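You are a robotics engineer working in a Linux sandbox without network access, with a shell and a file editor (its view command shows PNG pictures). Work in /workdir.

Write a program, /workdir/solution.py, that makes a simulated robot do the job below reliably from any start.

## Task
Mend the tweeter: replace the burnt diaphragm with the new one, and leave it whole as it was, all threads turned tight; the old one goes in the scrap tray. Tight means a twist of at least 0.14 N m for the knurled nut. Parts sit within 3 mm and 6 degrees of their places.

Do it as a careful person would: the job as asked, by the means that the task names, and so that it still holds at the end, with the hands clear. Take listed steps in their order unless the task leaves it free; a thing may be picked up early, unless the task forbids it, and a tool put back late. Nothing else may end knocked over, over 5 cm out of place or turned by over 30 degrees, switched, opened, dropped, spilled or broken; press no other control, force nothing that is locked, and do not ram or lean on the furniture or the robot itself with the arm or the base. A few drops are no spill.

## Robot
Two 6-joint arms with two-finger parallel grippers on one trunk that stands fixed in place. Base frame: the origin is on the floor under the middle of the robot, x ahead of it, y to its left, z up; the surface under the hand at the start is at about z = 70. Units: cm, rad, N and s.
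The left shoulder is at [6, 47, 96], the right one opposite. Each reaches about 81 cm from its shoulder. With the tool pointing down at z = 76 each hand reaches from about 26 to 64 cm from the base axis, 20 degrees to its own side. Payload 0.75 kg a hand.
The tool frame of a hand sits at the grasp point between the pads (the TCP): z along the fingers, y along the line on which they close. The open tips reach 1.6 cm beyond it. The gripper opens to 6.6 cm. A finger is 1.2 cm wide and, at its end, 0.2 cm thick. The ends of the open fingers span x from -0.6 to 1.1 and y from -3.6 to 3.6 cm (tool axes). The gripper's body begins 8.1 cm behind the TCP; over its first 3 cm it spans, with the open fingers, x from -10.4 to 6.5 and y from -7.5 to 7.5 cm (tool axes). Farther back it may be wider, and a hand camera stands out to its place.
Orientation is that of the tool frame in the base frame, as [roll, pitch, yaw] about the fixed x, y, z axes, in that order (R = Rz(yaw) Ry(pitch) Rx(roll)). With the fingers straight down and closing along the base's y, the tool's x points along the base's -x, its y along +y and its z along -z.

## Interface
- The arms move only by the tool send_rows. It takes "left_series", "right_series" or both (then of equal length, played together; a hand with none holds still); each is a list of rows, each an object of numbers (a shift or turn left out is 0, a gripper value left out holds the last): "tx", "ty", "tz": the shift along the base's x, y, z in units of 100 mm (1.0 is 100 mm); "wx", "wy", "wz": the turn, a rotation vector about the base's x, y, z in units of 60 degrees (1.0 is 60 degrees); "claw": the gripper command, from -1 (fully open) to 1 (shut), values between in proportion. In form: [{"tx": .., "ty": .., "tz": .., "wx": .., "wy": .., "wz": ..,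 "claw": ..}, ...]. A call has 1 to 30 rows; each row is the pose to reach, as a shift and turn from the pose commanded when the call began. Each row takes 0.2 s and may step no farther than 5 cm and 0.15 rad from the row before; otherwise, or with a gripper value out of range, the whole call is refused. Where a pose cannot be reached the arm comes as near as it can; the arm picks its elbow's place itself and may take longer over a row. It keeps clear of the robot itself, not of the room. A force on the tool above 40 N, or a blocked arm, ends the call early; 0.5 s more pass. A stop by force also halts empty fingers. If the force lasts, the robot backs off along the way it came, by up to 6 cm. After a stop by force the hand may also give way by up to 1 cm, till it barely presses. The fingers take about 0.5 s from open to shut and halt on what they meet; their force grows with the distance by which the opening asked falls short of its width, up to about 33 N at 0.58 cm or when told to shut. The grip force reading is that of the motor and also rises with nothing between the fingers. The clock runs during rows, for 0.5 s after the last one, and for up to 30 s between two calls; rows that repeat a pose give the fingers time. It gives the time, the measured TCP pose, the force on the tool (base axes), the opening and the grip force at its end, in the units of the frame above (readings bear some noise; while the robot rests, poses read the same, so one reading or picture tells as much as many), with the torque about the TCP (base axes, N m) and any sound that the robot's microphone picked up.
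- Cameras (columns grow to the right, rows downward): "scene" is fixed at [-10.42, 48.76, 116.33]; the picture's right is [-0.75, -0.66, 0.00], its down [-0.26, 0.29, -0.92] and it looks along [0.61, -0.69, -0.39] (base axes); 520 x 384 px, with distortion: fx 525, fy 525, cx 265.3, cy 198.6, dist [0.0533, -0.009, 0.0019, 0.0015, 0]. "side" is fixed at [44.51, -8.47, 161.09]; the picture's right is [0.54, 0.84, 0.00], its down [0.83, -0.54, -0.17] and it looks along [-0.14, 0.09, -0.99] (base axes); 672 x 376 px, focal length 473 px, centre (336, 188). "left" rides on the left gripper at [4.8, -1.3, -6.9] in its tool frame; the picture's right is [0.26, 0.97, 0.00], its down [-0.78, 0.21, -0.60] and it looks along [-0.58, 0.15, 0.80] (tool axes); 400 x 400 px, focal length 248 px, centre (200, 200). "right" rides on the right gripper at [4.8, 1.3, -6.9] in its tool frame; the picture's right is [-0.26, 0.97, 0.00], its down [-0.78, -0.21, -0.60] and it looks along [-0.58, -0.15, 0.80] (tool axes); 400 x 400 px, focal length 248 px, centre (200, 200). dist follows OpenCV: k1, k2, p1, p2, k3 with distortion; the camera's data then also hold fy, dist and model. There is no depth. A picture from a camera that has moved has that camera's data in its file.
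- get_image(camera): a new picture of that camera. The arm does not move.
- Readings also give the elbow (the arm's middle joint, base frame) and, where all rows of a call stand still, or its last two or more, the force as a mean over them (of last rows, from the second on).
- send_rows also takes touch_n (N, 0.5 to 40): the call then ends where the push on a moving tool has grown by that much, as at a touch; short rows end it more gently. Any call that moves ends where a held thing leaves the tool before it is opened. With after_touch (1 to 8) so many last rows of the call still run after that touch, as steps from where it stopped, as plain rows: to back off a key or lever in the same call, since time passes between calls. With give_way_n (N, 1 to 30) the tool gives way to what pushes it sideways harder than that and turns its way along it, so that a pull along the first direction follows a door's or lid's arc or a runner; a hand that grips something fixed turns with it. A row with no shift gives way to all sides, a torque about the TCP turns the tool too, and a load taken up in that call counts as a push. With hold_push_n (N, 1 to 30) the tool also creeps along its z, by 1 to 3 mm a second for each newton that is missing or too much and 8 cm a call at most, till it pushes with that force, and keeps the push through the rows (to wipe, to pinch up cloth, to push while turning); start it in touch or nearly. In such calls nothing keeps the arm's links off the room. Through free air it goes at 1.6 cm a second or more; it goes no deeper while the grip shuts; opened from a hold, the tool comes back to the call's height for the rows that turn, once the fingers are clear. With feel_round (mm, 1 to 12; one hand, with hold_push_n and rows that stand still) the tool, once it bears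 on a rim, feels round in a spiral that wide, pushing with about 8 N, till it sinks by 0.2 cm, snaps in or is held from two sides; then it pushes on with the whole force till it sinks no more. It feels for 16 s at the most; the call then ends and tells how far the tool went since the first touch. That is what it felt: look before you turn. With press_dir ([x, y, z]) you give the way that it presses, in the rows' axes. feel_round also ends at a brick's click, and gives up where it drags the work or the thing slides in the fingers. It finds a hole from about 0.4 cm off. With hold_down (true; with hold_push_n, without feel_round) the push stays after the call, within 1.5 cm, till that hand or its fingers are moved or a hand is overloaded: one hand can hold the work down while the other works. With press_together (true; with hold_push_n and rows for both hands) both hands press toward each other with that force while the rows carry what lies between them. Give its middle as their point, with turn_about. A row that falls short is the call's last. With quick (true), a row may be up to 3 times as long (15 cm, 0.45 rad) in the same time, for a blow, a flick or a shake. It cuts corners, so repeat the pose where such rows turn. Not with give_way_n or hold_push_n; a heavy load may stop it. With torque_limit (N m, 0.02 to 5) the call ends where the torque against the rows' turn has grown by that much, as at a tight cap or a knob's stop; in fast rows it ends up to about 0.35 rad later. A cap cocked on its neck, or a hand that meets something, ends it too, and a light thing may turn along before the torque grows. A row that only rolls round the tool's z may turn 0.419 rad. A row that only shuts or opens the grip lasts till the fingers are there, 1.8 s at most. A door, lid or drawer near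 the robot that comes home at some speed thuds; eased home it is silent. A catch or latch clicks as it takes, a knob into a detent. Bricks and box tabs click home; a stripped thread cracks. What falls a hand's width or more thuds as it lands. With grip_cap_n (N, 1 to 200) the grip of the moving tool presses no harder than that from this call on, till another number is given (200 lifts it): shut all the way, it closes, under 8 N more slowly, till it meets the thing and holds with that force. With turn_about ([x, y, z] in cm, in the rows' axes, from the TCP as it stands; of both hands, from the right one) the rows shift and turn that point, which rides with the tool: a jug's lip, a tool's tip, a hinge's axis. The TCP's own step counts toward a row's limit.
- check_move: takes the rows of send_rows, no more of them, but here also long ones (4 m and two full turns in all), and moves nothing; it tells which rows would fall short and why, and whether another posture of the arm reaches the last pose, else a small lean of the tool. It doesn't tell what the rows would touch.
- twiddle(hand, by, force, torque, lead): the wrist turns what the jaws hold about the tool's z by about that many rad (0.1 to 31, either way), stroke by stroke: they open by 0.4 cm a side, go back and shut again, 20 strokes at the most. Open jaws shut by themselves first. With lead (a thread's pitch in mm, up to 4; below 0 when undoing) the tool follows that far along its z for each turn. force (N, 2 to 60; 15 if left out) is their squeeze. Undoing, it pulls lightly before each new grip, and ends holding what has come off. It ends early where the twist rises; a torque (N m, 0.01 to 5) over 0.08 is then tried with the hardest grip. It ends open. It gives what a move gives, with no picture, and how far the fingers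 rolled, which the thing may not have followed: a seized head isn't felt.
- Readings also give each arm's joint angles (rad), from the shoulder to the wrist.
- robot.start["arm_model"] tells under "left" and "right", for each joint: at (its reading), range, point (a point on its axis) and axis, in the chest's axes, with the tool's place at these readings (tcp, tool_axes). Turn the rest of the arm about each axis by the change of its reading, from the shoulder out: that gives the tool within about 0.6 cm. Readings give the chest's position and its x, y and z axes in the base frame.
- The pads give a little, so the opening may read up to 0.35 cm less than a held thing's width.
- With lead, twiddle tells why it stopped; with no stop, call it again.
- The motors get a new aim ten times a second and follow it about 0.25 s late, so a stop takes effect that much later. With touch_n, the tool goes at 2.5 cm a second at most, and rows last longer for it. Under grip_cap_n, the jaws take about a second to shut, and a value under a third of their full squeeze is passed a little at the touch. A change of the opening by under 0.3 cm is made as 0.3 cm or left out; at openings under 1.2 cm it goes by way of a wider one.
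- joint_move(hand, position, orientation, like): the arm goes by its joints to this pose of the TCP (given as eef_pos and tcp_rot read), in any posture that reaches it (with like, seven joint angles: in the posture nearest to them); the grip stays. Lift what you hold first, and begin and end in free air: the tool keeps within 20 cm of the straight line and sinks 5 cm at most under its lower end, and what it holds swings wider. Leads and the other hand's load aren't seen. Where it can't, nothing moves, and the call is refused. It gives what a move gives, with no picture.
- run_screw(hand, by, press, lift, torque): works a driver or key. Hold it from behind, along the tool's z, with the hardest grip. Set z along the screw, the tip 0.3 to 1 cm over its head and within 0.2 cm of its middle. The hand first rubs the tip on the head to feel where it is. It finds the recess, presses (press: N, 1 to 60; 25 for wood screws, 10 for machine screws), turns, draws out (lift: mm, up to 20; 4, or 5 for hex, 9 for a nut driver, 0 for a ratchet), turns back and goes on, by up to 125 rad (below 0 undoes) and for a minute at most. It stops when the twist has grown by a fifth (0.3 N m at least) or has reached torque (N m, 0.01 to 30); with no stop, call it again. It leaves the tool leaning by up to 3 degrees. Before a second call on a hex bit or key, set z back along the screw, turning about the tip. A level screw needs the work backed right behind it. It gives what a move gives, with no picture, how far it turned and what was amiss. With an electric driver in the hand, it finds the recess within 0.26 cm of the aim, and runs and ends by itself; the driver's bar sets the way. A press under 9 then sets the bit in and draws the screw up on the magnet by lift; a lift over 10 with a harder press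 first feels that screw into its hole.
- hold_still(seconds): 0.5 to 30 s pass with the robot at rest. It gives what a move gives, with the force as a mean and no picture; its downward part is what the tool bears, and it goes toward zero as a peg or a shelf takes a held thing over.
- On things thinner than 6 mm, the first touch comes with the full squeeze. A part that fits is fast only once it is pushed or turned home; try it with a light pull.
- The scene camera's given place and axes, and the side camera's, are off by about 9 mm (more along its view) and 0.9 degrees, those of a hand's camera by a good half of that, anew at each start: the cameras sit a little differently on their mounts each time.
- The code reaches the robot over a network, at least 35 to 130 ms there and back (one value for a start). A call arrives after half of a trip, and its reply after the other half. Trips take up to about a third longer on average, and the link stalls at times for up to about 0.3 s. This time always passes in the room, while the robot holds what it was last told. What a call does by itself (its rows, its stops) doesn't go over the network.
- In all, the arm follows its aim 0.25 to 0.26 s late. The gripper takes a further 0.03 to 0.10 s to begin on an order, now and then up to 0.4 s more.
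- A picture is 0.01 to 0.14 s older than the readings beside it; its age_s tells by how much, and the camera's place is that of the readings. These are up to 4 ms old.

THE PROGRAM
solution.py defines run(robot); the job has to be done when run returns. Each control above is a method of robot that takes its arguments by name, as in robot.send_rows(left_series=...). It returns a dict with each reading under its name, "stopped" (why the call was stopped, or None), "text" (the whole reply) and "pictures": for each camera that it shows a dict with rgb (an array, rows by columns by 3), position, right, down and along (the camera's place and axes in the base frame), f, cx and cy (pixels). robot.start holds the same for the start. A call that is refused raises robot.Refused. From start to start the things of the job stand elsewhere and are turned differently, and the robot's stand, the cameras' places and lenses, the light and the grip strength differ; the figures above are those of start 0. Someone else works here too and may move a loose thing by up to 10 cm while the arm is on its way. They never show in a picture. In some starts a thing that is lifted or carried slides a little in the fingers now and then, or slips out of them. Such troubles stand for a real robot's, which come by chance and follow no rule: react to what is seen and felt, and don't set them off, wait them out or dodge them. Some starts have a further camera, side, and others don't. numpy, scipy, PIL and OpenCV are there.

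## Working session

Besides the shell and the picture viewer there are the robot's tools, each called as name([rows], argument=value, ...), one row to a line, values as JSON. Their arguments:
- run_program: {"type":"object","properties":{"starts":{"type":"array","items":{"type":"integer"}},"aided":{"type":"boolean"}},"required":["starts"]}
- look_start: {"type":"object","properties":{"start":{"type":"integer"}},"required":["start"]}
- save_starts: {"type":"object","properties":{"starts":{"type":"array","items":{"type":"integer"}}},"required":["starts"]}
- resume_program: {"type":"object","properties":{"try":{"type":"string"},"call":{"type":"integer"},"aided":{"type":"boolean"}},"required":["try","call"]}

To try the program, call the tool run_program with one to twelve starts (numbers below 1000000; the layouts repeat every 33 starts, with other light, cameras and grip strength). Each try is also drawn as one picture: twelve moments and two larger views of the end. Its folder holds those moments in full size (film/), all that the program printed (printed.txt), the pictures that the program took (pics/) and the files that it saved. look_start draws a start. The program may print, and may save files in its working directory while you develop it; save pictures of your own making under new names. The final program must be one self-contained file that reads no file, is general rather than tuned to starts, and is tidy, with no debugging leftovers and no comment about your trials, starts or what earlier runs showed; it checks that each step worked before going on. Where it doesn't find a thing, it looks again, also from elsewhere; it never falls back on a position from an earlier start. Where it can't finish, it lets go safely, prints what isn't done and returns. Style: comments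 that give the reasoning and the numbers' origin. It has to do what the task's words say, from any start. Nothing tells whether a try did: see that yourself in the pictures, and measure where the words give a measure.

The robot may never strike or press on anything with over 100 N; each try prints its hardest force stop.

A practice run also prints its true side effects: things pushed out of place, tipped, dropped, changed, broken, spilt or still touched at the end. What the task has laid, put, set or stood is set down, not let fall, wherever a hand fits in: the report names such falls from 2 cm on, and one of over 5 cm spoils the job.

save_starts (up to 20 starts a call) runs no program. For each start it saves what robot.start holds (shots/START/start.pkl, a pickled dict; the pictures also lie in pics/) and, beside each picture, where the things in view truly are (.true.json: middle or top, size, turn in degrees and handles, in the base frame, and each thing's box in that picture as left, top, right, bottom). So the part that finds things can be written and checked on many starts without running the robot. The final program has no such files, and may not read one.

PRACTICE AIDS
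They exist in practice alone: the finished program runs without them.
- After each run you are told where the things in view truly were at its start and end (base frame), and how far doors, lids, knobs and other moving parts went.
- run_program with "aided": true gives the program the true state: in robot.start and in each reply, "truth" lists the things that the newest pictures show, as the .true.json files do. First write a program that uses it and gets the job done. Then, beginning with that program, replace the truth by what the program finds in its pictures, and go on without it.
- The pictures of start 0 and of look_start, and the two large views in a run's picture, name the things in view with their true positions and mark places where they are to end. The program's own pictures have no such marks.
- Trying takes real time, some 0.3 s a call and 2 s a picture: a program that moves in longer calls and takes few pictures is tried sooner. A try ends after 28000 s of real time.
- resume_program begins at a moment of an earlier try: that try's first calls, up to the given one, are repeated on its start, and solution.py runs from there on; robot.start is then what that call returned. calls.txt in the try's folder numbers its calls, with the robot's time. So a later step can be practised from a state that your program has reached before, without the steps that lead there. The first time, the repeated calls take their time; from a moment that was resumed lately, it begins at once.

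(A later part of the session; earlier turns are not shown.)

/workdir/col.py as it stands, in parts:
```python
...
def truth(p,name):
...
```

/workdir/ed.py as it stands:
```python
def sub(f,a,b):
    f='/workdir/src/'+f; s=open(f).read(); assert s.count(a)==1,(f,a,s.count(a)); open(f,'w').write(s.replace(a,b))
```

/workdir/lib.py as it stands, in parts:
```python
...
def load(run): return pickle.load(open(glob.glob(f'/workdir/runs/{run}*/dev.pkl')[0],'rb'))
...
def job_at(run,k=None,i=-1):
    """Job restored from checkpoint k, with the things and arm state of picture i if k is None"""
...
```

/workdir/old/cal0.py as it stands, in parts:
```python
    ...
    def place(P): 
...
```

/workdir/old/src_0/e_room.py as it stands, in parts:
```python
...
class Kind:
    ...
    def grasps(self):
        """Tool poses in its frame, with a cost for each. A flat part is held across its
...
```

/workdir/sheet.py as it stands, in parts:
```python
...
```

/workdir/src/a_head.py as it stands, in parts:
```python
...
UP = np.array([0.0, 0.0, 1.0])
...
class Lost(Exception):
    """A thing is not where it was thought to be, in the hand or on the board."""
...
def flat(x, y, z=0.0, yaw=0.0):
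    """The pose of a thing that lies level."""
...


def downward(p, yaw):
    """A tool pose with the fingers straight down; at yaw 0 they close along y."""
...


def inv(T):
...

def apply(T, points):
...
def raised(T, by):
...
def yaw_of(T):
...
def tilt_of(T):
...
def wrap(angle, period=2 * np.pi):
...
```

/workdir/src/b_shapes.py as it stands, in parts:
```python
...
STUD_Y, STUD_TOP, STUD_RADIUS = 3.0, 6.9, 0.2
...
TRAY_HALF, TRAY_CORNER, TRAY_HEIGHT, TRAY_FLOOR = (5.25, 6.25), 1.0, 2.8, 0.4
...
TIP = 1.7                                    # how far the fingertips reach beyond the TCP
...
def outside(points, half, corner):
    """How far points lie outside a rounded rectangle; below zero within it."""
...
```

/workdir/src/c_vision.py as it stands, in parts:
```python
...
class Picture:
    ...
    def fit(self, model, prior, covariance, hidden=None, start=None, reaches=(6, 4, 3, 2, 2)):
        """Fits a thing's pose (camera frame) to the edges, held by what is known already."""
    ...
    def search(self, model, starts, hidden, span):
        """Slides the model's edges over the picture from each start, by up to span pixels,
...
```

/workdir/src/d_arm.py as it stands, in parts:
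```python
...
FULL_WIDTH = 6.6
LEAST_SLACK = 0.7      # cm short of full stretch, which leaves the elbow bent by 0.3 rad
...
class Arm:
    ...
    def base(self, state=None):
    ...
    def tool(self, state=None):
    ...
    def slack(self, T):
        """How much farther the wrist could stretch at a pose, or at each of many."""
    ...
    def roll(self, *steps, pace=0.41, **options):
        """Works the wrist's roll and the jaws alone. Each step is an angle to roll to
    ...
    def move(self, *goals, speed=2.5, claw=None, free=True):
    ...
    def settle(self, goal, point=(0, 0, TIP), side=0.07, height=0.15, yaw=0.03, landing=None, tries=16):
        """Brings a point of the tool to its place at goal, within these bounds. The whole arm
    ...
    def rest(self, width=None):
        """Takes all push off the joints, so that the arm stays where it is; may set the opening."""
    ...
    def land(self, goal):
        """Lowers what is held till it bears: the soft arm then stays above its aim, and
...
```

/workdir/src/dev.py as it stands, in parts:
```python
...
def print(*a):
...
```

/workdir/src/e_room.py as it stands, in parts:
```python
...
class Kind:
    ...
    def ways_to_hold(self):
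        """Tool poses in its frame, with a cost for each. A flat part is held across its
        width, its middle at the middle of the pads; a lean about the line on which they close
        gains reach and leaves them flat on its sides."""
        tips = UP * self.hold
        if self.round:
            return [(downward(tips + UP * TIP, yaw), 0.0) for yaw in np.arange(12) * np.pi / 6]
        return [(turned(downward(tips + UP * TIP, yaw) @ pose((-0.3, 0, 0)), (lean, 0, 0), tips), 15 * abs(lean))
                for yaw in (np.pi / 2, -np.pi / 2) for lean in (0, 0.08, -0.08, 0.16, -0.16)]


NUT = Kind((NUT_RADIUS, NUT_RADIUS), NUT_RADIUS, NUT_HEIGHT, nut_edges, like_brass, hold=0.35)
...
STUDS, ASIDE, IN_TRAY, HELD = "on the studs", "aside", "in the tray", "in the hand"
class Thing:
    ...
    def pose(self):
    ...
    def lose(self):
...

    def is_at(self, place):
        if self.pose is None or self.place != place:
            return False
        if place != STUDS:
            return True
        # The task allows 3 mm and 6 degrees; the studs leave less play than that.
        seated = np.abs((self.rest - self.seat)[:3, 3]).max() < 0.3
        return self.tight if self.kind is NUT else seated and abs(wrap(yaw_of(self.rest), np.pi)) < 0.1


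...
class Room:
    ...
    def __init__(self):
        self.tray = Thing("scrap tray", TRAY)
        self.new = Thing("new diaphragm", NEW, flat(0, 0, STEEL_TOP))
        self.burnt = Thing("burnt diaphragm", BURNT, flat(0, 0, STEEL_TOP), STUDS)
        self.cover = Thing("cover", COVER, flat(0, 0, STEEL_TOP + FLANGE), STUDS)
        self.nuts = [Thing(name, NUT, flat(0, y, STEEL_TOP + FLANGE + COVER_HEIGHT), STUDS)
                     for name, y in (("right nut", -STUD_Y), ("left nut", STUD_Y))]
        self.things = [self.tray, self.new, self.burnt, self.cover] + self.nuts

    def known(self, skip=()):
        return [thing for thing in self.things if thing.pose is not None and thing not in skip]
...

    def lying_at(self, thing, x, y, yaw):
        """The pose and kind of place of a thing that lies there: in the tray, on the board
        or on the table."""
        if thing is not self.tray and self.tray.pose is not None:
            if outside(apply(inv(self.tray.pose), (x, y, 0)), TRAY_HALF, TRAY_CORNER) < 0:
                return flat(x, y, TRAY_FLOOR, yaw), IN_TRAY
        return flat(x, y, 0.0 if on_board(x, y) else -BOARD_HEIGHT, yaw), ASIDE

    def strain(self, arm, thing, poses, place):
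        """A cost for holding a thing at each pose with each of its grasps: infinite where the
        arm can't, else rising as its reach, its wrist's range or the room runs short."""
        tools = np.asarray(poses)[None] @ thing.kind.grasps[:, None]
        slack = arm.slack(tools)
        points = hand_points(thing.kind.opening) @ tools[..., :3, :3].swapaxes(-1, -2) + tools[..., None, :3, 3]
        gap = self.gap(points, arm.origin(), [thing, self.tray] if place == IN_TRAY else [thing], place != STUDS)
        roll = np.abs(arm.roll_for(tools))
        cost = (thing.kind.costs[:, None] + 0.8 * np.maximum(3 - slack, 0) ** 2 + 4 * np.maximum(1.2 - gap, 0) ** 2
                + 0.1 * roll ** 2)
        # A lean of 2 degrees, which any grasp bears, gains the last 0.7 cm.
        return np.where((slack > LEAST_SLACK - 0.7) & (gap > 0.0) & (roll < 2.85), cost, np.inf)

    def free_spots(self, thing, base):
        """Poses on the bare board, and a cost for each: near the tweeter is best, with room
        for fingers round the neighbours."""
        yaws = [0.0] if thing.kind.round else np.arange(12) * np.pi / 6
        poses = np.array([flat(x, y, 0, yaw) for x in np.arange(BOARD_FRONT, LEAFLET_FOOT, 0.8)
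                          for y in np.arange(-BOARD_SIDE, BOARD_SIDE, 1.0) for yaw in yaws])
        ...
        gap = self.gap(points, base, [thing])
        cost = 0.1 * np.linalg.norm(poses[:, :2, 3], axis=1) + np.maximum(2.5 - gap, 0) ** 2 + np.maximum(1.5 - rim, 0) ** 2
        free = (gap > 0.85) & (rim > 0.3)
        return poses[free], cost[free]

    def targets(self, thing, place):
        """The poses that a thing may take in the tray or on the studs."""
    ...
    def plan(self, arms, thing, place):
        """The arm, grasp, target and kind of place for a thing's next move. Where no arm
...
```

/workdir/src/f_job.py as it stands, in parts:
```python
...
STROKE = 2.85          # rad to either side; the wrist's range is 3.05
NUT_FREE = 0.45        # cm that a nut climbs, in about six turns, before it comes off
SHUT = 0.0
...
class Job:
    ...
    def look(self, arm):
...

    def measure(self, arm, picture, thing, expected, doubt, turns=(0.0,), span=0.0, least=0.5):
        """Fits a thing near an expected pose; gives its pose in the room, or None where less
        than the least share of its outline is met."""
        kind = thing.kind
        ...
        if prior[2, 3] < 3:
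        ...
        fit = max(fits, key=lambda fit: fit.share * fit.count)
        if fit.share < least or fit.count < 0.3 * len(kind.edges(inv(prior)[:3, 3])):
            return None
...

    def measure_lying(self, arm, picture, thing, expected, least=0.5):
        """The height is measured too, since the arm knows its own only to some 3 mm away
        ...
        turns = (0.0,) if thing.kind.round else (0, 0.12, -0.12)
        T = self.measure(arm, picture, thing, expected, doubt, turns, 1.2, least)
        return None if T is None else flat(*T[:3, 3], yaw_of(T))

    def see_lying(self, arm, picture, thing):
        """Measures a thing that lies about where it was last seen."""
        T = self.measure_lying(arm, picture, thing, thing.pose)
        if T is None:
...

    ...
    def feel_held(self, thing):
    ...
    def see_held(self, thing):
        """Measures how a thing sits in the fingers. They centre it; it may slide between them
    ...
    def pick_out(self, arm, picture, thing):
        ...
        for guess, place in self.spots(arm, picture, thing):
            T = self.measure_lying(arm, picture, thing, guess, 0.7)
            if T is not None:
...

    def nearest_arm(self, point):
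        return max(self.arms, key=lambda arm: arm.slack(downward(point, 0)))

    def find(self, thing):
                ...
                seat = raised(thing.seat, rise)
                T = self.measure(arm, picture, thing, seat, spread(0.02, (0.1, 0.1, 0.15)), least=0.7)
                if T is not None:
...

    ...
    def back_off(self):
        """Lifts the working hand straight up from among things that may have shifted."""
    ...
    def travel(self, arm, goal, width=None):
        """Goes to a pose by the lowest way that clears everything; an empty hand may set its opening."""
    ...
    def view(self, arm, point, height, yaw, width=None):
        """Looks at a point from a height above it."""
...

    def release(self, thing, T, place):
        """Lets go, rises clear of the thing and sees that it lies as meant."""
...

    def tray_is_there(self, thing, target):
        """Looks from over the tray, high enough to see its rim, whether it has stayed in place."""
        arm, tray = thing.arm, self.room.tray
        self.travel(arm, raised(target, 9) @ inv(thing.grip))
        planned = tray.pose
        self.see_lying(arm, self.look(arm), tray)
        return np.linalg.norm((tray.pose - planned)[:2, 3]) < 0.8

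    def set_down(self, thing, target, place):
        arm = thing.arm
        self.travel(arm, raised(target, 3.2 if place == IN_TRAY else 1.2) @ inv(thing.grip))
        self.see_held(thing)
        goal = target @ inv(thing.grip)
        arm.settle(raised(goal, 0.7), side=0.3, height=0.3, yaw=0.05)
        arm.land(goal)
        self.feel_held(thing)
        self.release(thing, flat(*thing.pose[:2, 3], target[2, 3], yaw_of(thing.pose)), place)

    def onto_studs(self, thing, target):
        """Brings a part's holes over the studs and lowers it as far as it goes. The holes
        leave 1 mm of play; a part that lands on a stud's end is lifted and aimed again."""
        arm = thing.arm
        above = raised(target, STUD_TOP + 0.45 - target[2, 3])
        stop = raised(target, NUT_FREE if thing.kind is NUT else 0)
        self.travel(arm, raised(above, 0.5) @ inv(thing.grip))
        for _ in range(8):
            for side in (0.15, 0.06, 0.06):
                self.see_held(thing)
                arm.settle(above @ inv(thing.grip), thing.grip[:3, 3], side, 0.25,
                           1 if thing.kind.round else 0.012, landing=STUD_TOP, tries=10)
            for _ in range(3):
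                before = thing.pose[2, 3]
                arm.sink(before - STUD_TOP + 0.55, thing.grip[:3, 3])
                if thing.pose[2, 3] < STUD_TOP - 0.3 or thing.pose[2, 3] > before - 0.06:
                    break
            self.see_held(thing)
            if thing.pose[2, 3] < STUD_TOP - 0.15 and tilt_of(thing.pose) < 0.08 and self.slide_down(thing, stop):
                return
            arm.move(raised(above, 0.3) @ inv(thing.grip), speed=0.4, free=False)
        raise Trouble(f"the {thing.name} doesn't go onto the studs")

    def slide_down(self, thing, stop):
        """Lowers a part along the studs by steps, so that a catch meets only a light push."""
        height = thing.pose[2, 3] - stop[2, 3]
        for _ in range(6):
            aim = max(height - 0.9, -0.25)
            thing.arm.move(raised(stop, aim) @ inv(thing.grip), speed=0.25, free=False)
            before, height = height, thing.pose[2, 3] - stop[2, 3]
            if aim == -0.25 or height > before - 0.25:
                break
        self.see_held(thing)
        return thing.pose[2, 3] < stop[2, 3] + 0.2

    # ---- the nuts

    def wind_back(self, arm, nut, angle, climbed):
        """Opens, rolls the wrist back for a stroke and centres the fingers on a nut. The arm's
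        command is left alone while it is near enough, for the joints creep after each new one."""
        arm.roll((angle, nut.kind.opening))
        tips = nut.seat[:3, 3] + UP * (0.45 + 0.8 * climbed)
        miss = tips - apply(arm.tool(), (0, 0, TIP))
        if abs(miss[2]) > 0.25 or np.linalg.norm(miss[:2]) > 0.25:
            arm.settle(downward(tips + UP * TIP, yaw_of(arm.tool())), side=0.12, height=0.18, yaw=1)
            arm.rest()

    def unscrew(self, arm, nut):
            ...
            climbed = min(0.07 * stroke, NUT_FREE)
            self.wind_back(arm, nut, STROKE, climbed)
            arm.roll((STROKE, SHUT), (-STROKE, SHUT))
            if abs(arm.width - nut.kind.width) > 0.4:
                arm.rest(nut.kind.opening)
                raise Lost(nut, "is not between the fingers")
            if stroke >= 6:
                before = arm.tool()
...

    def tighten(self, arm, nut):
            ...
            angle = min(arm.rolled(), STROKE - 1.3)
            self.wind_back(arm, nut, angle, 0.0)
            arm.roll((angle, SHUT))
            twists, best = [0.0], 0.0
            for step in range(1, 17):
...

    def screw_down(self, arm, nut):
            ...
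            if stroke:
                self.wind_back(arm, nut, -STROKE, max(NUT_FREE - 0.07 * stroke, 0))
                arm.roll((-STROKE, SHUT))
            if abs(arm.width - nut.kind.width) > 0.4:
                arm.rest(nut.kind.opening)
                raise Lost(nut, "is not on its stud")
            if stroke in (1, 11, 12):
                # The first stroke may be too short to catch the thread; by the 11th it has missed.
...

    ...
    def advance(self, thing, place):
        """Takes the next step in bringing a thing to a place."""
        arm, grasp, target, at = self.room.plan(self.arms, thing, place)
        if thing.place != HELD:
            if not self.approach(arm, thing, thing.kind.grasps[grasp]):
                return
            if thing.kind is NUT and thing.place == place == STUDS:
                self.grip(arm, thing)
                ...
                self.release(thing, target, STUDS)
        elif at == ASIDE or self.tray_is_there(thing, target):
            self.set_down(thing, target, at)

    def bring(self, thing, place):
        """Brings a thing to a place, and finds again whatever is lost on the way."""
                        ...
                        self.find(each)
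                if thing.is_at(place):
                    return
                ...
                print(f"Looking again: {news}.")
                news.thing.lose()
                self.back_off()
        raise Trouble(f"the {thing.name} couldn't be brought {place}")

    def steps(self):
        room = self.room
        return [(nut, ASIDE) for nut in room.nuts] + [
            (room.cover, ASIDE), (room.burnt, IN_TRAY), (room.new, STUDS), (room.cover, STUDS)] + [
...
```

```bash
cd /workdir && cat > t1.py <<'E'
from lib import *
np.set_printoptions(precision=3)
for r in ('016_start12','016_start8','016_start9'):
  job,D=job_at(r,1); a=job.arms[1]; m=D['truth']['driver magnet'][0]['centre']; print(r)
  for p in D['pics']:
    if p['side']!='left' or p['state'][8]>-60: continue
    a.state=p['state']; a.q=p['q']
    print(f"elbow {p['q'][2]:.2f}",'offs',p['state'][:6],'shoulder err',apply(a.base(),a.chain.shoulder)+[m[0],m[1],71.2]-a.chain.shoulder,'tilt',p['state'][16:],f"slack {a.slack(job.room.nuts[1].seat@NUT.grasps[0]):.2f}", 'mount',p['state'][13:16])
    if p['t']>200: break
E
python3 t1.py; grep " l magnet" runs/016_start12/log.txt; grep -E "pic (7|8) " runs/016_start12/log.txt
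```

```text
016_start12
elbow 0.89 offs [ 0.002 -0.012 -0.019  0.01  -0.049  0.008] shoulder err [-2.135 -0.67  -0.787] tilt [-0.001  0.   ] slack 0.18 mount [-0.354 -0.019 -0.159]
elbow 0.55 offs [ 0.005 -0.001 -0.013  0.013 -0.061  0.021] shoulder err [-1.479 -0.334 -0.171] tilt [-0.002  0.001] slack 0.39 mount [-0.354 -0.019 -0.159]
elbow 0.53 offs [ 0.006  0.009 -0.021  0.016 -0.064  0.017] shoulder err [-1.707 -0.096  0.056] tilt [-0.002  0.001] slack 0.07 mount [-0.354 -0.019 -0.159]
elbow 0.51 offs [ 0.005  0.01  -0.017  0.015 -0.069  0.015] shoulder err [-1.863 -0.132  0.242] tilt [-0.003  0.001] slack 0.01 mount [-0.354 -0.019 -0.159]
elbow 0.89 offs [ 0.006  0.011 -0.018  0.015 -0.071  0.017] shoulder err [-1.835 -0.013  0.281] tilt [-0.003  0.001] slack -0.06 mount [-0.354 -0.019 -0.16 ]
016_start8
elbow 0.90 offs [ 0.    -0.006 -0.01   0.022 -0.026  0.004] shoulder err [-0.981  0.208 -0.419] tilt [-0.001  0.001] slack 0.38 mount [-0.15  -0.271  0.419]
elbow 0.57 offs [ 0.    -0.002 -0.001  0.022 -0.033  0.008] shoulder err [-0.865  0.064 -0.121] tilt [-0.005  0.003] slack 0.58 mount [-0.15  -0.271  0.419]
elbow 0.54 offs [ 0.     0.001 -0.002  0.023 -0.034  0.008] shoulder err [-0.909  0.116  0.021] tilt [-0.005  0.003] slack 0.52 mount [-0.15  -0.271  0.419]
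elbow 0.51 offs [-0.001  0.002 -0.001  0.025 -0.036  0.007] shoulder err [-0.91   0.089  0.191] tilt [-0.004  0.002] slack 0.55 mount [-0.151 -0.271  0.419]
elbow 0.92 offs [-0.     0.004 -0.002  0.025 -0.036  0.008] shoulder err [-0.873  0.185  0.221] tilt [-0.004  0.002] slack 0.50 mount [-0.15  -0.271  0.419]
elbow 0.49 offs [ 0.     0.004 -0.002  0.025 -0.036  0.009] shoulder err [-0.784  0.253  0.208] tilt [-0.003  0.001] slack 0.50 mount [-0.15  -0.271  0.419]
elbow 0.52 offs [ 0.     0.004 -0.002  0.025 -0.036  0.009] shoulder err [-0.825  0.267  0.187] tilt [-0.004  0.001] slack 0.46 mount [-0.15  -0.271  0.419]
elbow 0.52 offs [-0.     0.004 -0.002  0.026 -0.036  0.009] shoulder err [-0.797  0.286  0.196] tilt [-0.004  0.001] slack 0.47 mount [-0.15  -0.271  0.419]
016_start9
elbow 0.96 offs [-0.005 -0.004 -0.004  0.045 -0.007  0.003] shoulder err [ 0.053  0.436 -0.057] tilt [-0.002  0.003] slack 0.87 mount [-0.416  0.2    0.412]
elbow 0.52 offs [-0.005 -0.004 -0.001  0.046 -0.005  0.005] shoulder err [0.207 0.314 0.055] tilt [-0.003  0.004] slack 1.07 mount [-0.415  0.2    0.412]
elbow 0.51 offs [-0.007 -0.002 -0.003  0.049 -0.006 -0.001] shoulder err [0.031 0.34  0.105] tilt [-0.004  0.004] slack 0.94 mount [-0.415  0.2    0.412]
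elbow 0.48 offs [-0.008 -0.001 -0.001  0.048 -0.01  -0.002] shoulder err [-0.107  0.273  0.259] tilt [-0.003  0.003] slack 0.91 mount [-0.415  0.2    0.412]
elbow 0.97 offs [-0.007  0.003 -0.005  0.049 -0.01   0.002] shoulder err [0.029 0.479 0.304] tilt [-0.003  0.003] slack 0.84 mount [-0.415  0.2    0.411]
elbow 0.48 offs [-0.007  0.003 -0.001  0.049 -0.011  0.001] shoulder err [-0.041  0.404  0.314] tilt [-0.003  0.003] slack 0.85 mount [-0.415  0.2    0.411]
elbow 0.53 offs [-0.007  0.001 -0.001  0.049 -0.012  0.   ] shoulder err [-0.08   0.412  0.291] tilt [-0.003  0.003] slack 0.82 mount [-0.415  0.2    0.411]
elbow 0.50 offs [-0.008  0.     0.001  0.048 -0.014 -0.001] shoulder err [-0.068  0.416  0.322] tilt [-0.003  0.004] slack 0.83 mount [-0.415  0.2    0.411]
   #21 t=26.9 pic 8 l magnet 0.98/53 innov mm [-19.1  22.5   0.8] deg [-4.5 -1.4  1. ]
   #23 t=29.4 pic 9 l magnet 1.00/65 innov mm [ 3.5 -1.9 -1. ] deg [0.1 0.3 0.1]
   #25 t=31.4 pic 10 l magnet 1.00/58 innov mm [-0.2  2.3 -0.7] deg [-0.1  0.1 -0. ]
   #27 t=34.4 pic 11 l magnet 1.00/81 innov mm [-0.5  0.3  0.1] deg [-0.  -0.1 -0. ]
   #29 t=38.8 pic 12 l magnet 1.00/46 innov mm [-0.4  0.3  0.2] deg [-0.1 -0.  -0. ]
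   #31 t=41.3 pic 13 l magnet 1.00/65 innov mm [ 0.4 -0.1 -0. ] deg [-0.   0.   0.1]
   #21 t=26.9 pic 8 l magnet 0.98/53 innov mm [-19.1  22.5   0.8] deg [-4.5 -1.4  1. ]
```

```bash
cd /workdir && cat > t1.py <<'E'
from col import *
D=load('016_start7'); prev=None
for i,p in enumerate(D['pics'][:38]):
    if p['state'][8]>-60: continue
    T=truth(p,'new diaphragm')[0]; tool=p['camera']@inv(p['mount'])
    print(i,p['t'],p['side'][0],T[:2,3],'tool',tool[:3,3],f"dist {np.linalg.norm((tool-T)[:3,3]):.1f} w{p['width']}")
E
python3 t1.py | tail -24; sed -n 148,154p runs/016_start7/calls.txt
```

```text
14 47.3 r [-3.6 -9.5] tool [-0.06 -2.97  9.6 ] dist 12.2 w3.39
15 49.7 r [-3.6 -9.5] tool [ 0.04 -2.93  7.57] dist 10.7 w3.39
16 110.5 r [-3.7 -9.5] tool [ 0.15 -2.87  9.89] dist 12.6 w2.05
17 116.5 r [-3.7 -9.5] tool [  3.61 -13.7    3.35] dist 9.1 w2.05
18 121.6 r [-3.7 -9.5] tool [  3.57 -13.47   4.47] dist 9.4 w3.36
19 125.2 r [-3.7 -9.5] tool [-0.03  2.86  9.31] dist 15.9 w3.36
20 131.5 r [-3.7 -9.5] tool [0.02 2.99 7.8 ] dist 15.2 w3.36
21 196.7 r [-3.7 -9.6] tool [ 0.26  3.4  10.07] dist 16.9 w2.05
22 203.3 r [-3.7 -9.6] tool [ -0.24 -16.58   3.48] dist 8.6 w2.05
23 208.4 r [-3.7 -9.6] tool [ -0.57 -16.45   4.25] dist 8.7 w3.36
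24 212.1 r [-6.5 -8.4] tool [-0.3   0.52  9.59] dist 14.5 w5.95
25 216.9 r [-6.5 -8.4] tool [0.   0.35 6.17] dist 12.6 w5.95
26 220.7 r [-6.5 -8.4] tool [ 0.18  0.6  10.08] dist 15.1 w4.7
27 226.9 r [-6.5 -8.4] tool [ -5.64 -19.27   3.36] dist 11.4 w4.7
28 233.1 r [-6.5 -8.4] tool [ -6.08 -19.85   4.45] dist 12.3 w5.92
29 239.0 l [-6.5 -8.4] tool [-0.18 -0.26  9.65] dist 14.2 w6.02
30 243.0 l [-6.5 -8.4] tool [-0.15 -0.37  5.26] dist 11.5 w6.02
31 252.0 l [-6.5 -8.4] tool [-0.19 -0.47  9.8 ] dist 14.1 w4.7
32 255.3 l [-6.5 -8.4] tool [ 0.93 14.56 10.98] dist 26.5 w4.7
33 257.4 l [-6.5 -8.4] tool [ 0.89 14.58  5.16] dist 24.7 w4.7
34 263.1 l [-6.5 -8.4] tool [ 0.8  14.19  5.44] dist 24.4 w5.98
35 272.4 r [-6.5 -8.4] tool [-3.12 -9.58  4.33] dist 5.7 w5.92
36 275.7 r [-6.5 -8.4] tool [-6.17 -9.37 19.66] dist 19.7 w6.59
37 279.7 r [-6.5 -8.4] tool [-6.16 -8.61  4.38] dist 4.4 w6.02
148 263.1 s send_rows
149 263.1 s get_image
150 269.4 s send_rows
151 272.4 s send_rows
152 272.5 s get_image
153 274.1 s send_rows
154 275.7 s send_rows
```

```bash
cd /workdir && python3 - <<'P'
from ed import sub
# planner
sub('e_room.py','''        # A lean of 2 degrees, which any grasp bears, gains the last 0.7 cm.
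        return np.where((slack > LEAST_SLACK - 0.7)''','''        # A lean of 5 degrees, which the pads and the soft wrist still bear, gains the last 1.8 cm.
        return np.where((slack > LEAST_SLACK - 1.8)''')
sub('e_room.py','for lean in (0, 0.08, -0.08, 0.16, -0.16)]','for lean in (0, 0.08, -0.08, 0.16, -0.16, 0.26, -0.26, 0.36, -0.36)]')
sub('e_room.py','''        self.things = [self.tray, self.new, self.burnt, self.cover] + self.nuts
''','''        self.things = [self.tray, self.new, self.burnt, self.cover] + self.nuts
        self.taken = []     # spots where something unseen was in the way
''')
sub('e_room.py','''        free = (gap > 0.85) & (rim > 0.3)
''','''        free = (gap > 0.85) & (rim > 0.3)
        for spot in self.taken:
            cost += 10 * np.maximum(10 - np.linalg.norm(poses[:, :2, 3] - spot, axis=1), 0)
''')
sub('e_room.py','''    def is_at(self, place):
        if self.pose is None or self.place != place:
            return False
        if place != STUDS:
            return True
        # The task allows 3 mm and 6 degrees; the studs leave less play than that.
        seated = np.abs((self.rest - self.seat)[:3, 3]).max() < 0.3
        return self.tight if self.kind is NUT else seated and abs(wrap(yaw_of(self.rest), np.pi)) < 0.1
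''','''    def is_seated(self):
        """Within the task's 3 mm and 6 degrees of its place on the studs."""
        return (self.place == STUDS and np.abs((self.rest - self.seat)[:3, 3]).max() < 0.3
                and (self.kind.round or abs(wrap(yaw_of(self.rest), np.pi)) < 0.1))
''')
sub('e_room.py','''    def lying_at(self, thing, x, y, yaw):''','''    def is_at(self, thing, place):
        if place == STUDS:
            return thing.is_seated() and (thing.tight or thing.kind is not NUT)
        if place == IN_TRAY and thing.place != HELD:
            foot = apply(inv(self.tray.pose) @ thing.pose, thing.kind.foot)
            return outside(foot, TRAY_HALF, TRAY_CORNER).max() < 0.2 and foot[:, 2].max() < 2 * TRAY_FLOOR + 0.4
        return thing.place in (ASIDE, IN_TRAY)

    def lying_at(self, thing, x, y, yaw):''')
# measuring
sub('f_job.py','''turns=(0.0,), span=0.0, least=0.5):
        """Fits a thing near an expected pose; gives its pose in the room, or None where less
        than the least share of its outline is met."""''','''turns=(0.0,), span=0.0, shown=0.3, met=0.6):
        """Fits a thing near an expected pose and gives its pose in the room. None unless so
        large a share of its outline is shown, and so large a share of that is met."""''')
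sub('f_job.py','fit.share < least or fit.count < 0.3 * len(','fit.share < met or fit.count < shown * len(')
sub('f_job.py','thing, expected, least=0.5):','thing, expected, **shares):')
sub('f_job.py','doubt, turns, 1.2, least)','doubt, turns, 1.2, **shares)')
sub('f_job.py','''    def see_lying(self, arm, picture, thing):
        """Measures a thing that lies about where it was last seen."""
        T = self.measure_lying(arm, picture, thing, thing.pose)''','''    def see_lying(self, arm, picture, thing, **shares):
        """Measures a thing that lies about where it was last seen."""
        T = self.measure_lying(arm, picture, thing, thing.pose, **shares)''')
sub('f_job.py','thing, guess, 0.7)','thing, guess, shown=0.65, met=0.75)')
sub('f_job.py','least=0.7)','met=0.75)')
sub('f_job.py','''    def tray_is_there(self, thing, target):
        """Looks from over the tray, high enough to see its rim, whether it has stayed in place."""
        arm, tray = thing.arm, self.room.tray
        self.travel(arm, raised(target, 9) @ inv(thing.grip))
        planned = tray.pose
        self.see_lying(arm, self.look(arm), tray)
        return np.linalg.norm((tray.pose - planned)[:2, 3]) < 0.8

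    def set_down(self, thing, target, place):
        arm = thing.arm
        self.travel(arm, raised(target, 3.2 if place == IN_TRAY else 1.2) @ inv(thing.grip))
        self.see_held(thing)
        goal = target @ inv(thing.grip)
        arm.settle(raised(goal, 0.7), side=0.3, height=0.3, yaw=0.05)
        arm.land(goal)
        self.feel_held(thing)
        self.release(thing, flat(*thing.pose[:2, 3], target[2, 3], yaw_of(thing.pose)), place)
''','''    def set_down(self, thing, target, place):
        """Sets a thing down on the board or in the tray, unless something is in the way."""
        arm = thing.arm
        above = raised(target, TRAY_HEIGHT + 0.7)
        self.travel(arm, above @ inv(thing.grip))
        self.see_held(thing)
        arm.settle(above @ inv(thing.grip), side=0.3, height=0.5, yaw=0.05, tries=6)
        if self.lower(thing, target, 0.5, 0.6):
            arm.land(target @ inv(thing.grip))
            self.feel_held(thing)
            # The lowest thing that could lie in the way is 0.9 cm high.
            if thing.pose[2, 3] < target[2, 3] + 0.7:
                return self.release(thing, flat(*thing.pose[:2, 3], target[2, 3], yaw_of(thing.pose)), place)
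        if place == IN_TRAY:
            raise Lost(self.room.tray, "is not under the hand")
        print(f"Something lies where the {thing.name} was to go.")
        self.room.taken.append(target[:2, 3])
        self.back_off()

    def into_tray(self, thing, target):
        """The part in the hand hides most of the tray, so it is looked at before and after too."""
        arm, tray = thing.arm, self.room.tray
        self.travel(arm, raised(target, 8) @ inv(thing.grip))
        planned = tray.pose
        self.see_lying(arm, self.look(arm), tray, shown=0.1)
        if np.linalg.norm((tray.pose - planned)[:2, 3]) < 0.8:
            self.set_down(thing, target, IN_TRAY)
            self.see_from_above(tray)
''')
sub('f_job.py','''    def slide_down(self, thing, stop):
        """Lowers a part along the studs by steps, so that a catch meets only a light push."""
        height = thing.pose[2, 3] - stop[2, 3]
        for _ in range(6):
            aim = max(height - 0.9, -0.25)
            thing.arm.move(raised(stop, aim) @ inv(thing.grip), speed=0.25, free=False)
            before, height = height, thing.pose[2, 3] - stop[2, 3]
            if aim == -0.25 or height > before - 0.25:
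                break
        self.see_held(thing)
        return thing.pose[2, 3] < stop[2, 3] + 0.2

''','')
sub('f_job.py','''            if thing.pose[2, 3] < STUD_TOP - 0.15 and tilt_of(thing.pose) < 0.08 and self.slide_down(thing, stop):
                return
''','''            if thing.pose[2, 3] < STUD_TOP - 0.15 and tilt_of(thing.pose) < 0.12 and self.lower(thing, stop, -0.25, 0.25):
                self.see_held(thing)
                if thing.pose[2, 3] < stop[2, 3] + 0.2:
                    return
''')
sub('f_job.py','''    def release(self, thing, T, place):''','''    def lower(self, thing, target, end, speed):
        """Lowers what is held to a height over a pose by steps, so that whatever it meets gets
        only a light push. False if it is held up on the way."""
        for _ in range(8):
            before = thing.pose[2, 3] - target[2, 3]
            aim = before - 1.0 if before > end + 1.3 else end
            thing.arm.move(raised(target, aim) @ inv(thing.grip), speed=speed, free=False)
            self.feel_held(thing)
            if aim == end:
                return True
            if thing.pose[2, 3] - target[2, 3] > before - 0.3:
                break
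        return False

    def release(self, thing, T, place):''')
sub('f_job.py','''    def nearest_arm(self, point):''','''    def see_from_above(self, thing):
        point = thing.pose[:3, 3]
        arm = self.nearest_arm(point)
        self.see_lying(arm, self.view(arm, point, 16, 0.0, FULL_WIDTH), thing)

    def nearest_arm(self, point):''')
sub('f_job.py','''        arm, grasp, target, at = self.room.plan(self.arms, thing, place)
        if thing.place != HELD:
''','''        arm, grasp, target, at = self.room.plan(self.arms, thing, place)
        if thing.place != HELD:
            if at == IN_TRAY:
                self.see_from_above(self.room.tray)
''')
sub('f_job.py','''        elif at == ASIDE or self.tray_is_there(thing, target):
            self.set_down(thing, target, at)
''','''        elif at == IN_TRAY:
            self.into_tray(thing, target)
        else:
            self.set_down(thing, target, ASIDE)
''')
sub('f_job.py','''                if thing.is_at(place):''','''                if self.room.is_at(thing, place):''')
sub('f_job.py','''                news.thing.lose()
                self.back_off()
''','''                self.back_off()
                if thing.place == HELD and news.thing is not thing:
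                    # A search takes an empty hand.
                    self.bring(thing, ASIDE)
                news.thing.lose()
''')
# strokes
sub('f_job.py','''    def wind_back(self, arm, nut, angle, climbed):
        """Opens, rolls the wrist back for a stroke and centres the fingers on a nut. The arm's
        command is left alone while it is near enough, for the joints creep after each new one."""
        arm.roll((angle, nut.kind.opening))
        tips = nut.seat[:3, 3] + UP * (0.45 + 0.8 * climbed)
        miss = tips - apply(arm.tool(), (0, 0, TIP))
        if abs(miss[2]) > 0.25 or np.linalg.norm(miss[:2]) > 0.25:
            arm.settle(downward(tips + UP * TIP, yaw_of(arm.tool())), side=0.12, height=0.18, yaw=1)
            arm.rest()
''','''    def regrip(self, arm, nut, angle, climbed):
        """Opens, rolls the wrist back for a stroke and grips a nut anew. The arm's command is
        left alone while it is near enough, for the joints creep after each new one."""
        arm.roll((angle, nut.kind.opening))
        tips = nut.seat[:3, 3] + UP * (0.45 + 0.8 * climbed)
        for _ in range(4):
            miss = tips - apply(arm.tool(), (0, 0, TIP))
            if abs(miss[2]) < 0.25 and np.linalg.norm(miss[:2]) < 0.25:
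                break
            arm.settle(downward(tips + UP * TIP, yaw_of(arm.tool())), side=0.12, height=0.18, yaw=1, tries=8)
            arm.rest()
        arm.roll((angle, SHUT))
        self.feel_nut(arm, nut)

    def feel_nut(self, arm, nut):
        if abs(arm.width - nut.kind.width) > 0.4:
            self.back_off()
            arm.rest(nut.kind.opening)
            raise Lost(nut, "is not between the fingers")
''')
sub('f_job.py','''            self.wind_back(arm, nut, STROKE, climbed)
            arm.roll((STROKE, SHUT), (-STROKE, SHUT))
            if abs(arm.width - nut.kind.width) > 0.4:
                arm.rest(nut.kind.opening)
                raise Lost(nut, "is not between the fingers")
''','''            self.regrip(arm, nut, STROKE, climbed)
            arm.roll((-STROKE, SHUT))
            self.feel_nut(arm, nut)
''')
sub('f_job.py','''            self.wind_back(arm, nut, angle, 0.0)
            arm.roll((angle, SHUT))
''','''            self.regrip(arm, nut, angle, 0.0)
''')
sub('f_job.py','''                self.wind_back(arm, nut, -STROKE, max(NUT_FREE - 0.07 * stroke, 0))
                arm.roll((-STROKE, SHUT))
            if abs(arm.width - nut.kind.width) > 0.4:
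                arm.rest(nut.kind.opening)
                raise Lost(nut, "is not on its stud")
''','''                self.regrip(arm, nut, -STROKE, max(NUT_FREE - 0.07 * stroke, 0))
''')
sub('f_job.py','''            self.back_off()
            arm.rest(nut.kind.opening)
            raise Lost(nut, "is not between''','''            arm.rest(nut.kind.opening)
            raise Lost(nut, "is not between''')
P
cat > stats.py <<'E'
import re,glob,sys,collections,numpy as np
S=collections.defaultdict(list)
for f in sorted(glob.glob('runs/'+sys.argv[1]+'*/log.txt')):
    for l in open(f):
        m=re.search(r'pic (\d+) ([a-z ]+) \((.*?)\) ((?:[\d.]+/\d+ )+)(NOT SEEN at )?\[(.*?)\].*true \[(.*?)\]',l)
        if m:
            sh,c=max(((float(a),int(b)) for a,b in (x.split('/') for x in m[4].split())),key=lambda x:x[0]*x[1])
            e=np.array(m[6].split(),float)-np.array(m[7].split(),float)
            S[(m[2].split()[-1],m[3],np.linalg.norm(e[:2])<1.0)].append((sh,c,np.linalg.norm(e[:2]),abs(e[2]),f[5:-8]+':'+m[1]))
for k,v in sorted(S.items()):
    a=np.array([x[:4] for x in v]); w=sorted(v)[:3] if k[2] else sorted(v)[-3:]
    print(k,len(v),'share',np.round(np.percentile(a[:,0],[5,50]),2),'count',np.percentile(a[:,1],[0,50]),'xy',np.round(np.percentile(a[:,2],[50,95]),2),'z',np.round(np.percentile(a[:,3],[50,95]),2),[f'{x[0]}/{x[1]} {x[4]}' for x in w])
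E
python3 stats.py 016; python3 tight.py 016_start7 016_start8 016_start9 016_start21 016_start31 | cut -c1-420 | grep -v STOPPED
```

```text
('cover', 'aside', np.True_) 20 share [0.97 1.  ] count [89. 93.] xy [0.13 0.18] z [0.16 0.24] ['0.97/89 016_start8:45', '0.97/100 016_start7:47', '0.97/101 016_start7:46']
('cover', 'in the hand', np.True_) 50 share [0.91 0.98] count [77. 80.] xy [0.09 0.16] z [0.05 0.16] ['0.87/90 016_start3:28', '0.89/88 016_start7:53', '0.91/90 016_start7:52']
('cover', 'on the studs', np.True_) 5 share [0.9  0.96] count [90. 91.] xy [0.07 0.09] z [0.07 0.09] ['0.89/100 016_start7:54', '0.94/95 016_start9:52', '0.96/91 016_start31:52']
('diaphragm', 'aside', np.False_) 73 share [0.15 0.29] count [23. 71.] xy [37.13 96.82] z [65.25 69.65] ['0.56/25 016_start3:47', '0.58/26 016_start3:44', '0.59/41 016_start11:51']
('diaphragm', 'aside', np.True_) 24 share [0.9  0.97] count [81. 84.] xy [0.08 0.18] z [0.12 0.21] ['0.89/84 016_start21:6', '0.9/84 016_start12:6', '0.9/84 016_start3:6']
('diaphragm', 'in the hand', np.True_) 45 share [0.84 0.95] count [49. 72.] xy [0.08 0.2 ] z [0.06 0.11] ['0.82/71 016_start31:39', '0.83/71 016_start31:38', '0.83/71 016_start31:40']
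('diaphragm', 'in the tray', np.True_) 5 share [0.96 0.98] count [84. 84.] xy [0.14 0.32] z [0.08 0.15] ['0.96/84 016_start7:34', '0.98/84 016_start21:34', '0.98/84 016_start31:34']
('diaphragm', 'on the studs', np.True_) 5 share [0.95 0.98] count [62. 62.] xy [0.08 0.1 ] z [0.09 0.1 ] ['0.95/62 016_start31:43', '0.96/67 016_start8:43', '0.98/62 016_start21:43']
('nut', 'aside', np.False_) 26 share [0.18 0.41] count [29. 53.] xy [19.5  28.36] z [1.2 6.8] ['0.59/54 016_start1:32', '0.59/54 016_start1:32', '0.65/54 016_start1:27']
('nut', 'aside', np.True_) 43 share [0.84 0.92] count [51. 51.] xy [0.13 0.3 ] z [0.03 0.08] ['0.8/51 016_start8:23', '0.84/51 016_start7:56', '0.84/51 016_start8:54']
('nut', 'in the hand', np.True_) 112 share [0.86 0.94] count [32. 35.] xy [0.08 0.18] z [0.04 0.09] ['0.81/37 016_start3:19', '0.85/33 016_start8:65', '0.85/34 016_start7:71']
('nut', 'on the studs', np.True_) 10 share [0.82 0.92] count [49. 51.] xy [0.08 0.15] z [0.05 0.11] ['0.82/51 016_start7:72', '0.83/52 016_start21:61', '0.88/51 016_start8:78']
('tray', 'aside', np.False_) 33 share [0.19 0.4 ] count [19. 42.] xy [ 3.88 14.18] z [0.  1.2] ['0.95/22 016_start6:52', '0.95/22 016_start6:72', '0.97/33 016_start11:6']
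('tray', 'aside', np.True_) 65 share [0.81 1.  ] count [18. 33.] xy [0.07 0.73] z [0.02 0.12] ['0.74/35 016_start5:95', '0.77/35 016_start5:103', '0.81/32 016_start5:43']
== 016_start7
   [g33.4  0.1  -3.13  7.86] (-1.36 0.05 -80) (-1.35 open -80) (-1.36 -0.02 -80) (-1.28 0.07 -83) (-1.21 0.07 -86) (-1.13 0.06 -89) (-1.05 0.09 -93) (-0.97 0.12 -95) (-0.89 0.14 -99) (-0.81 0.13 -103) (-0.73 0.12 -106) (-0.64 0.09 -110) (-0.57 0.15 -112) (-0.49 0.1 -114) (-0.40 0.07 -116) (-0.33 0.15 -116) (-0.24 0.11 -119) (-0.17 0.17 -121) (-0.09 0.12 -125) (-0.09 open -123) (-0.09 0.09 -122) (-0.02 0.12 -125)
   [g32.3 0.2  2.86 7.69] (-1.68 0.03 -56) (-1.68 open -56) (-1.68 0.01 -56) (-1.61 0.13 -60) (-1.54 0.26 -64) (-1.46 0.23 -68) (-1.38 0.26 -70) (-1.30 0.28 -72)
== 016_start8
   [g32.7  0.01 -3.01  7.81] (-1.74 0.02 -60) (-1.73 open -61) (-1.73 0.03 -61) (-1.67 0.04 -64) (-1.58 0.04 -68) (-1.51 0.09 -71) (-1.43 0.1 -75) (-1.35 0.08 -79) (-1.27 0.14 -81) (-1.19 0.05 -83) (-1.11 0.15 -85) (-1.02 0.07 -87) (-0.95 0.07 -88) (-0.87 0.05 -90) (-0.79 0.12 -93) (-0.71 0.16 -97) (-0.63 0.13 -100) (-0.56 0.18 -103) (-0.47 0.15 -107) (-0.47 open -106) (-0.47 0.15 -107) (-0.41 0.17 -109)
   [g32.9 -0.19 -3.08  7.39] (-2.80 0.05 -107) (-2.80 open -105) (-2.80 -0.06 -106) (-2.73 0.14 -108) (-2.65 0.12 -111) (-2.57 0.11 -114) (-2.49 0.19 -115) (-2.41 0.06 -116) (-2.33 0.1 -117) (-2.25 0.19 -119) (-2.17 0.08 -121) (-2.10 0.12 -122) (-2.01 0.06 -123) (-1.93 0.09 -125) (-1.85 0.12 -125) (-1.77 0.18 -126) (-1.69 0.18 -127) (-1.62 0.19 -130) (-1.54 0.18 -132) (-1.54 open -129) (-1.54 0.05 -129) (-1.47 0.06 -
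   [g32.9 -0.07  3.13  7.58] (-1.88 -0.03 -52) (-1.88 open -52) (-1.88 0.01 -52) (-1.81 0.07 -55) (-1.73 0.09 -59) (-1.65 0.1 -62) (-1.57 0.19 -66) (-1.50 0.12 -68) (-1.42 0.2 -71) (-1.34 0.2 -74) (-1.26 0.26 -76) (-1.19 0.25 -79) (-1.10 0.28 -81)
== 016_start9
   [g32.8  0.01 -2.97  7.99] (-2.21 -0.01 -35) (-2.21 open -35) (-2.22 0.02 -35) (-2.15 0.19 -38) (-2.07 0.23 -42) (-2.00 0.28 -46)
   [g33.4 -0.03  3.04  7.71] (-1.81 0.05 -69) (-1.81 open -69) (-1.81 -0.01 -69) (-1.75 0.32 -71) (-1.67 0.24 -73)
== 016_start21
   [g32.7  0.06 -3.06  7.99] (-2.09 -0.01 -44) (-2.10 open -44) (-2.10 0.0 -44) (-2.02 0.01 -48) (-1.94 0.08 -52) (-1.86 0.05 -55) (-1.79 0.05 -59) (-1.71 0.09 -63) (-1.63 0.05 -67) (-1.54 0.13 -70) (-1.47 0.13 -73) (-1.38 0.07 -75) (-1.31 0.11 -77) (-1.23 0.05 -80) (-1.15 0.08 -81) (-1.07 0.08 -83) (-0.99 0.11 -85) (-0.91 0.14 -89) (-0.83 0.2 -92) (-0.83 open -92) (-0.83 0.02 -92) (-0.76 0.11 -94)
   [g32.7  0.   -3.    7.73] (-2.78 0.05 -90) (-2.78 open -86) (-2.78 -0.01 -86) (-2.71 0.09 -88) (-2.63 0.0 -89) (-2.55 0.0 -91) (-2.47 0.11 -91) (-2.39 0.22 -94) (-2.31 0.21 -96) (-2.23 0.18 -99) (-2.16 0.22 -102) (-2.08 0.2 -104) (-1.99 0.09 -107) (-1.91 0.12 -107) (-1.83 0.16 -108) (-1.75 0.14 -107) (-1.67 0.06 -103) (-1.59 0.15 -102)
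   [g25.6  1.15 -3.89  8.05] (-1.51 0.01 -104) (-1.51 open -105) (-1.50 -0.09 -105) (-1.44 0.13 -106) (-1.36 0.11 -108) (-1.28 0.17 -111) (-1.20 0.15 -115) (-1.13 0.3 -118) (-1.05 0.31 -121)
   [g32.5 -0.03  3.06  7.96] (-1.82 -0.03 -54) (-1.82 open -54) (-1.82 -0.03 -54) (-1.75 0.03 -57) (-1.68 0.09 -61) (-1.59 0.08 -66) (-1.52 0.17 -69) (-1.45 0.21 -73) (-1.37 0.22 -76) (-1.29 0.25 -79) (-1.22 0.32 -81)
== 016_start31
   [g33.2 -0.12 -2.99  7.65] (-2.31 0.02 -32) (-2.31 open -32) (-2.31 0.0 -32) (-2.25 0.22 -35) (-2.17 0.24 -39) (-2.09 0.24 -41) (-2.01 0.25 -40) (-1.93 0.25 -40) (-1.85 0.23 -41) (-1.77 0.31 -42)
   [g32.6 -0.04  3.13  7.81] (-1.86 0.08 -51) (-1.86 open -51) (-1.86 0.01 -51) (-1.80 0.13 -55) (-1.72 0.2 -57) (-1.64 0.24 -59) (-1.56 0.19 -62) (-1.48 0.32 -65) (-1.41 0.3 -67)
```

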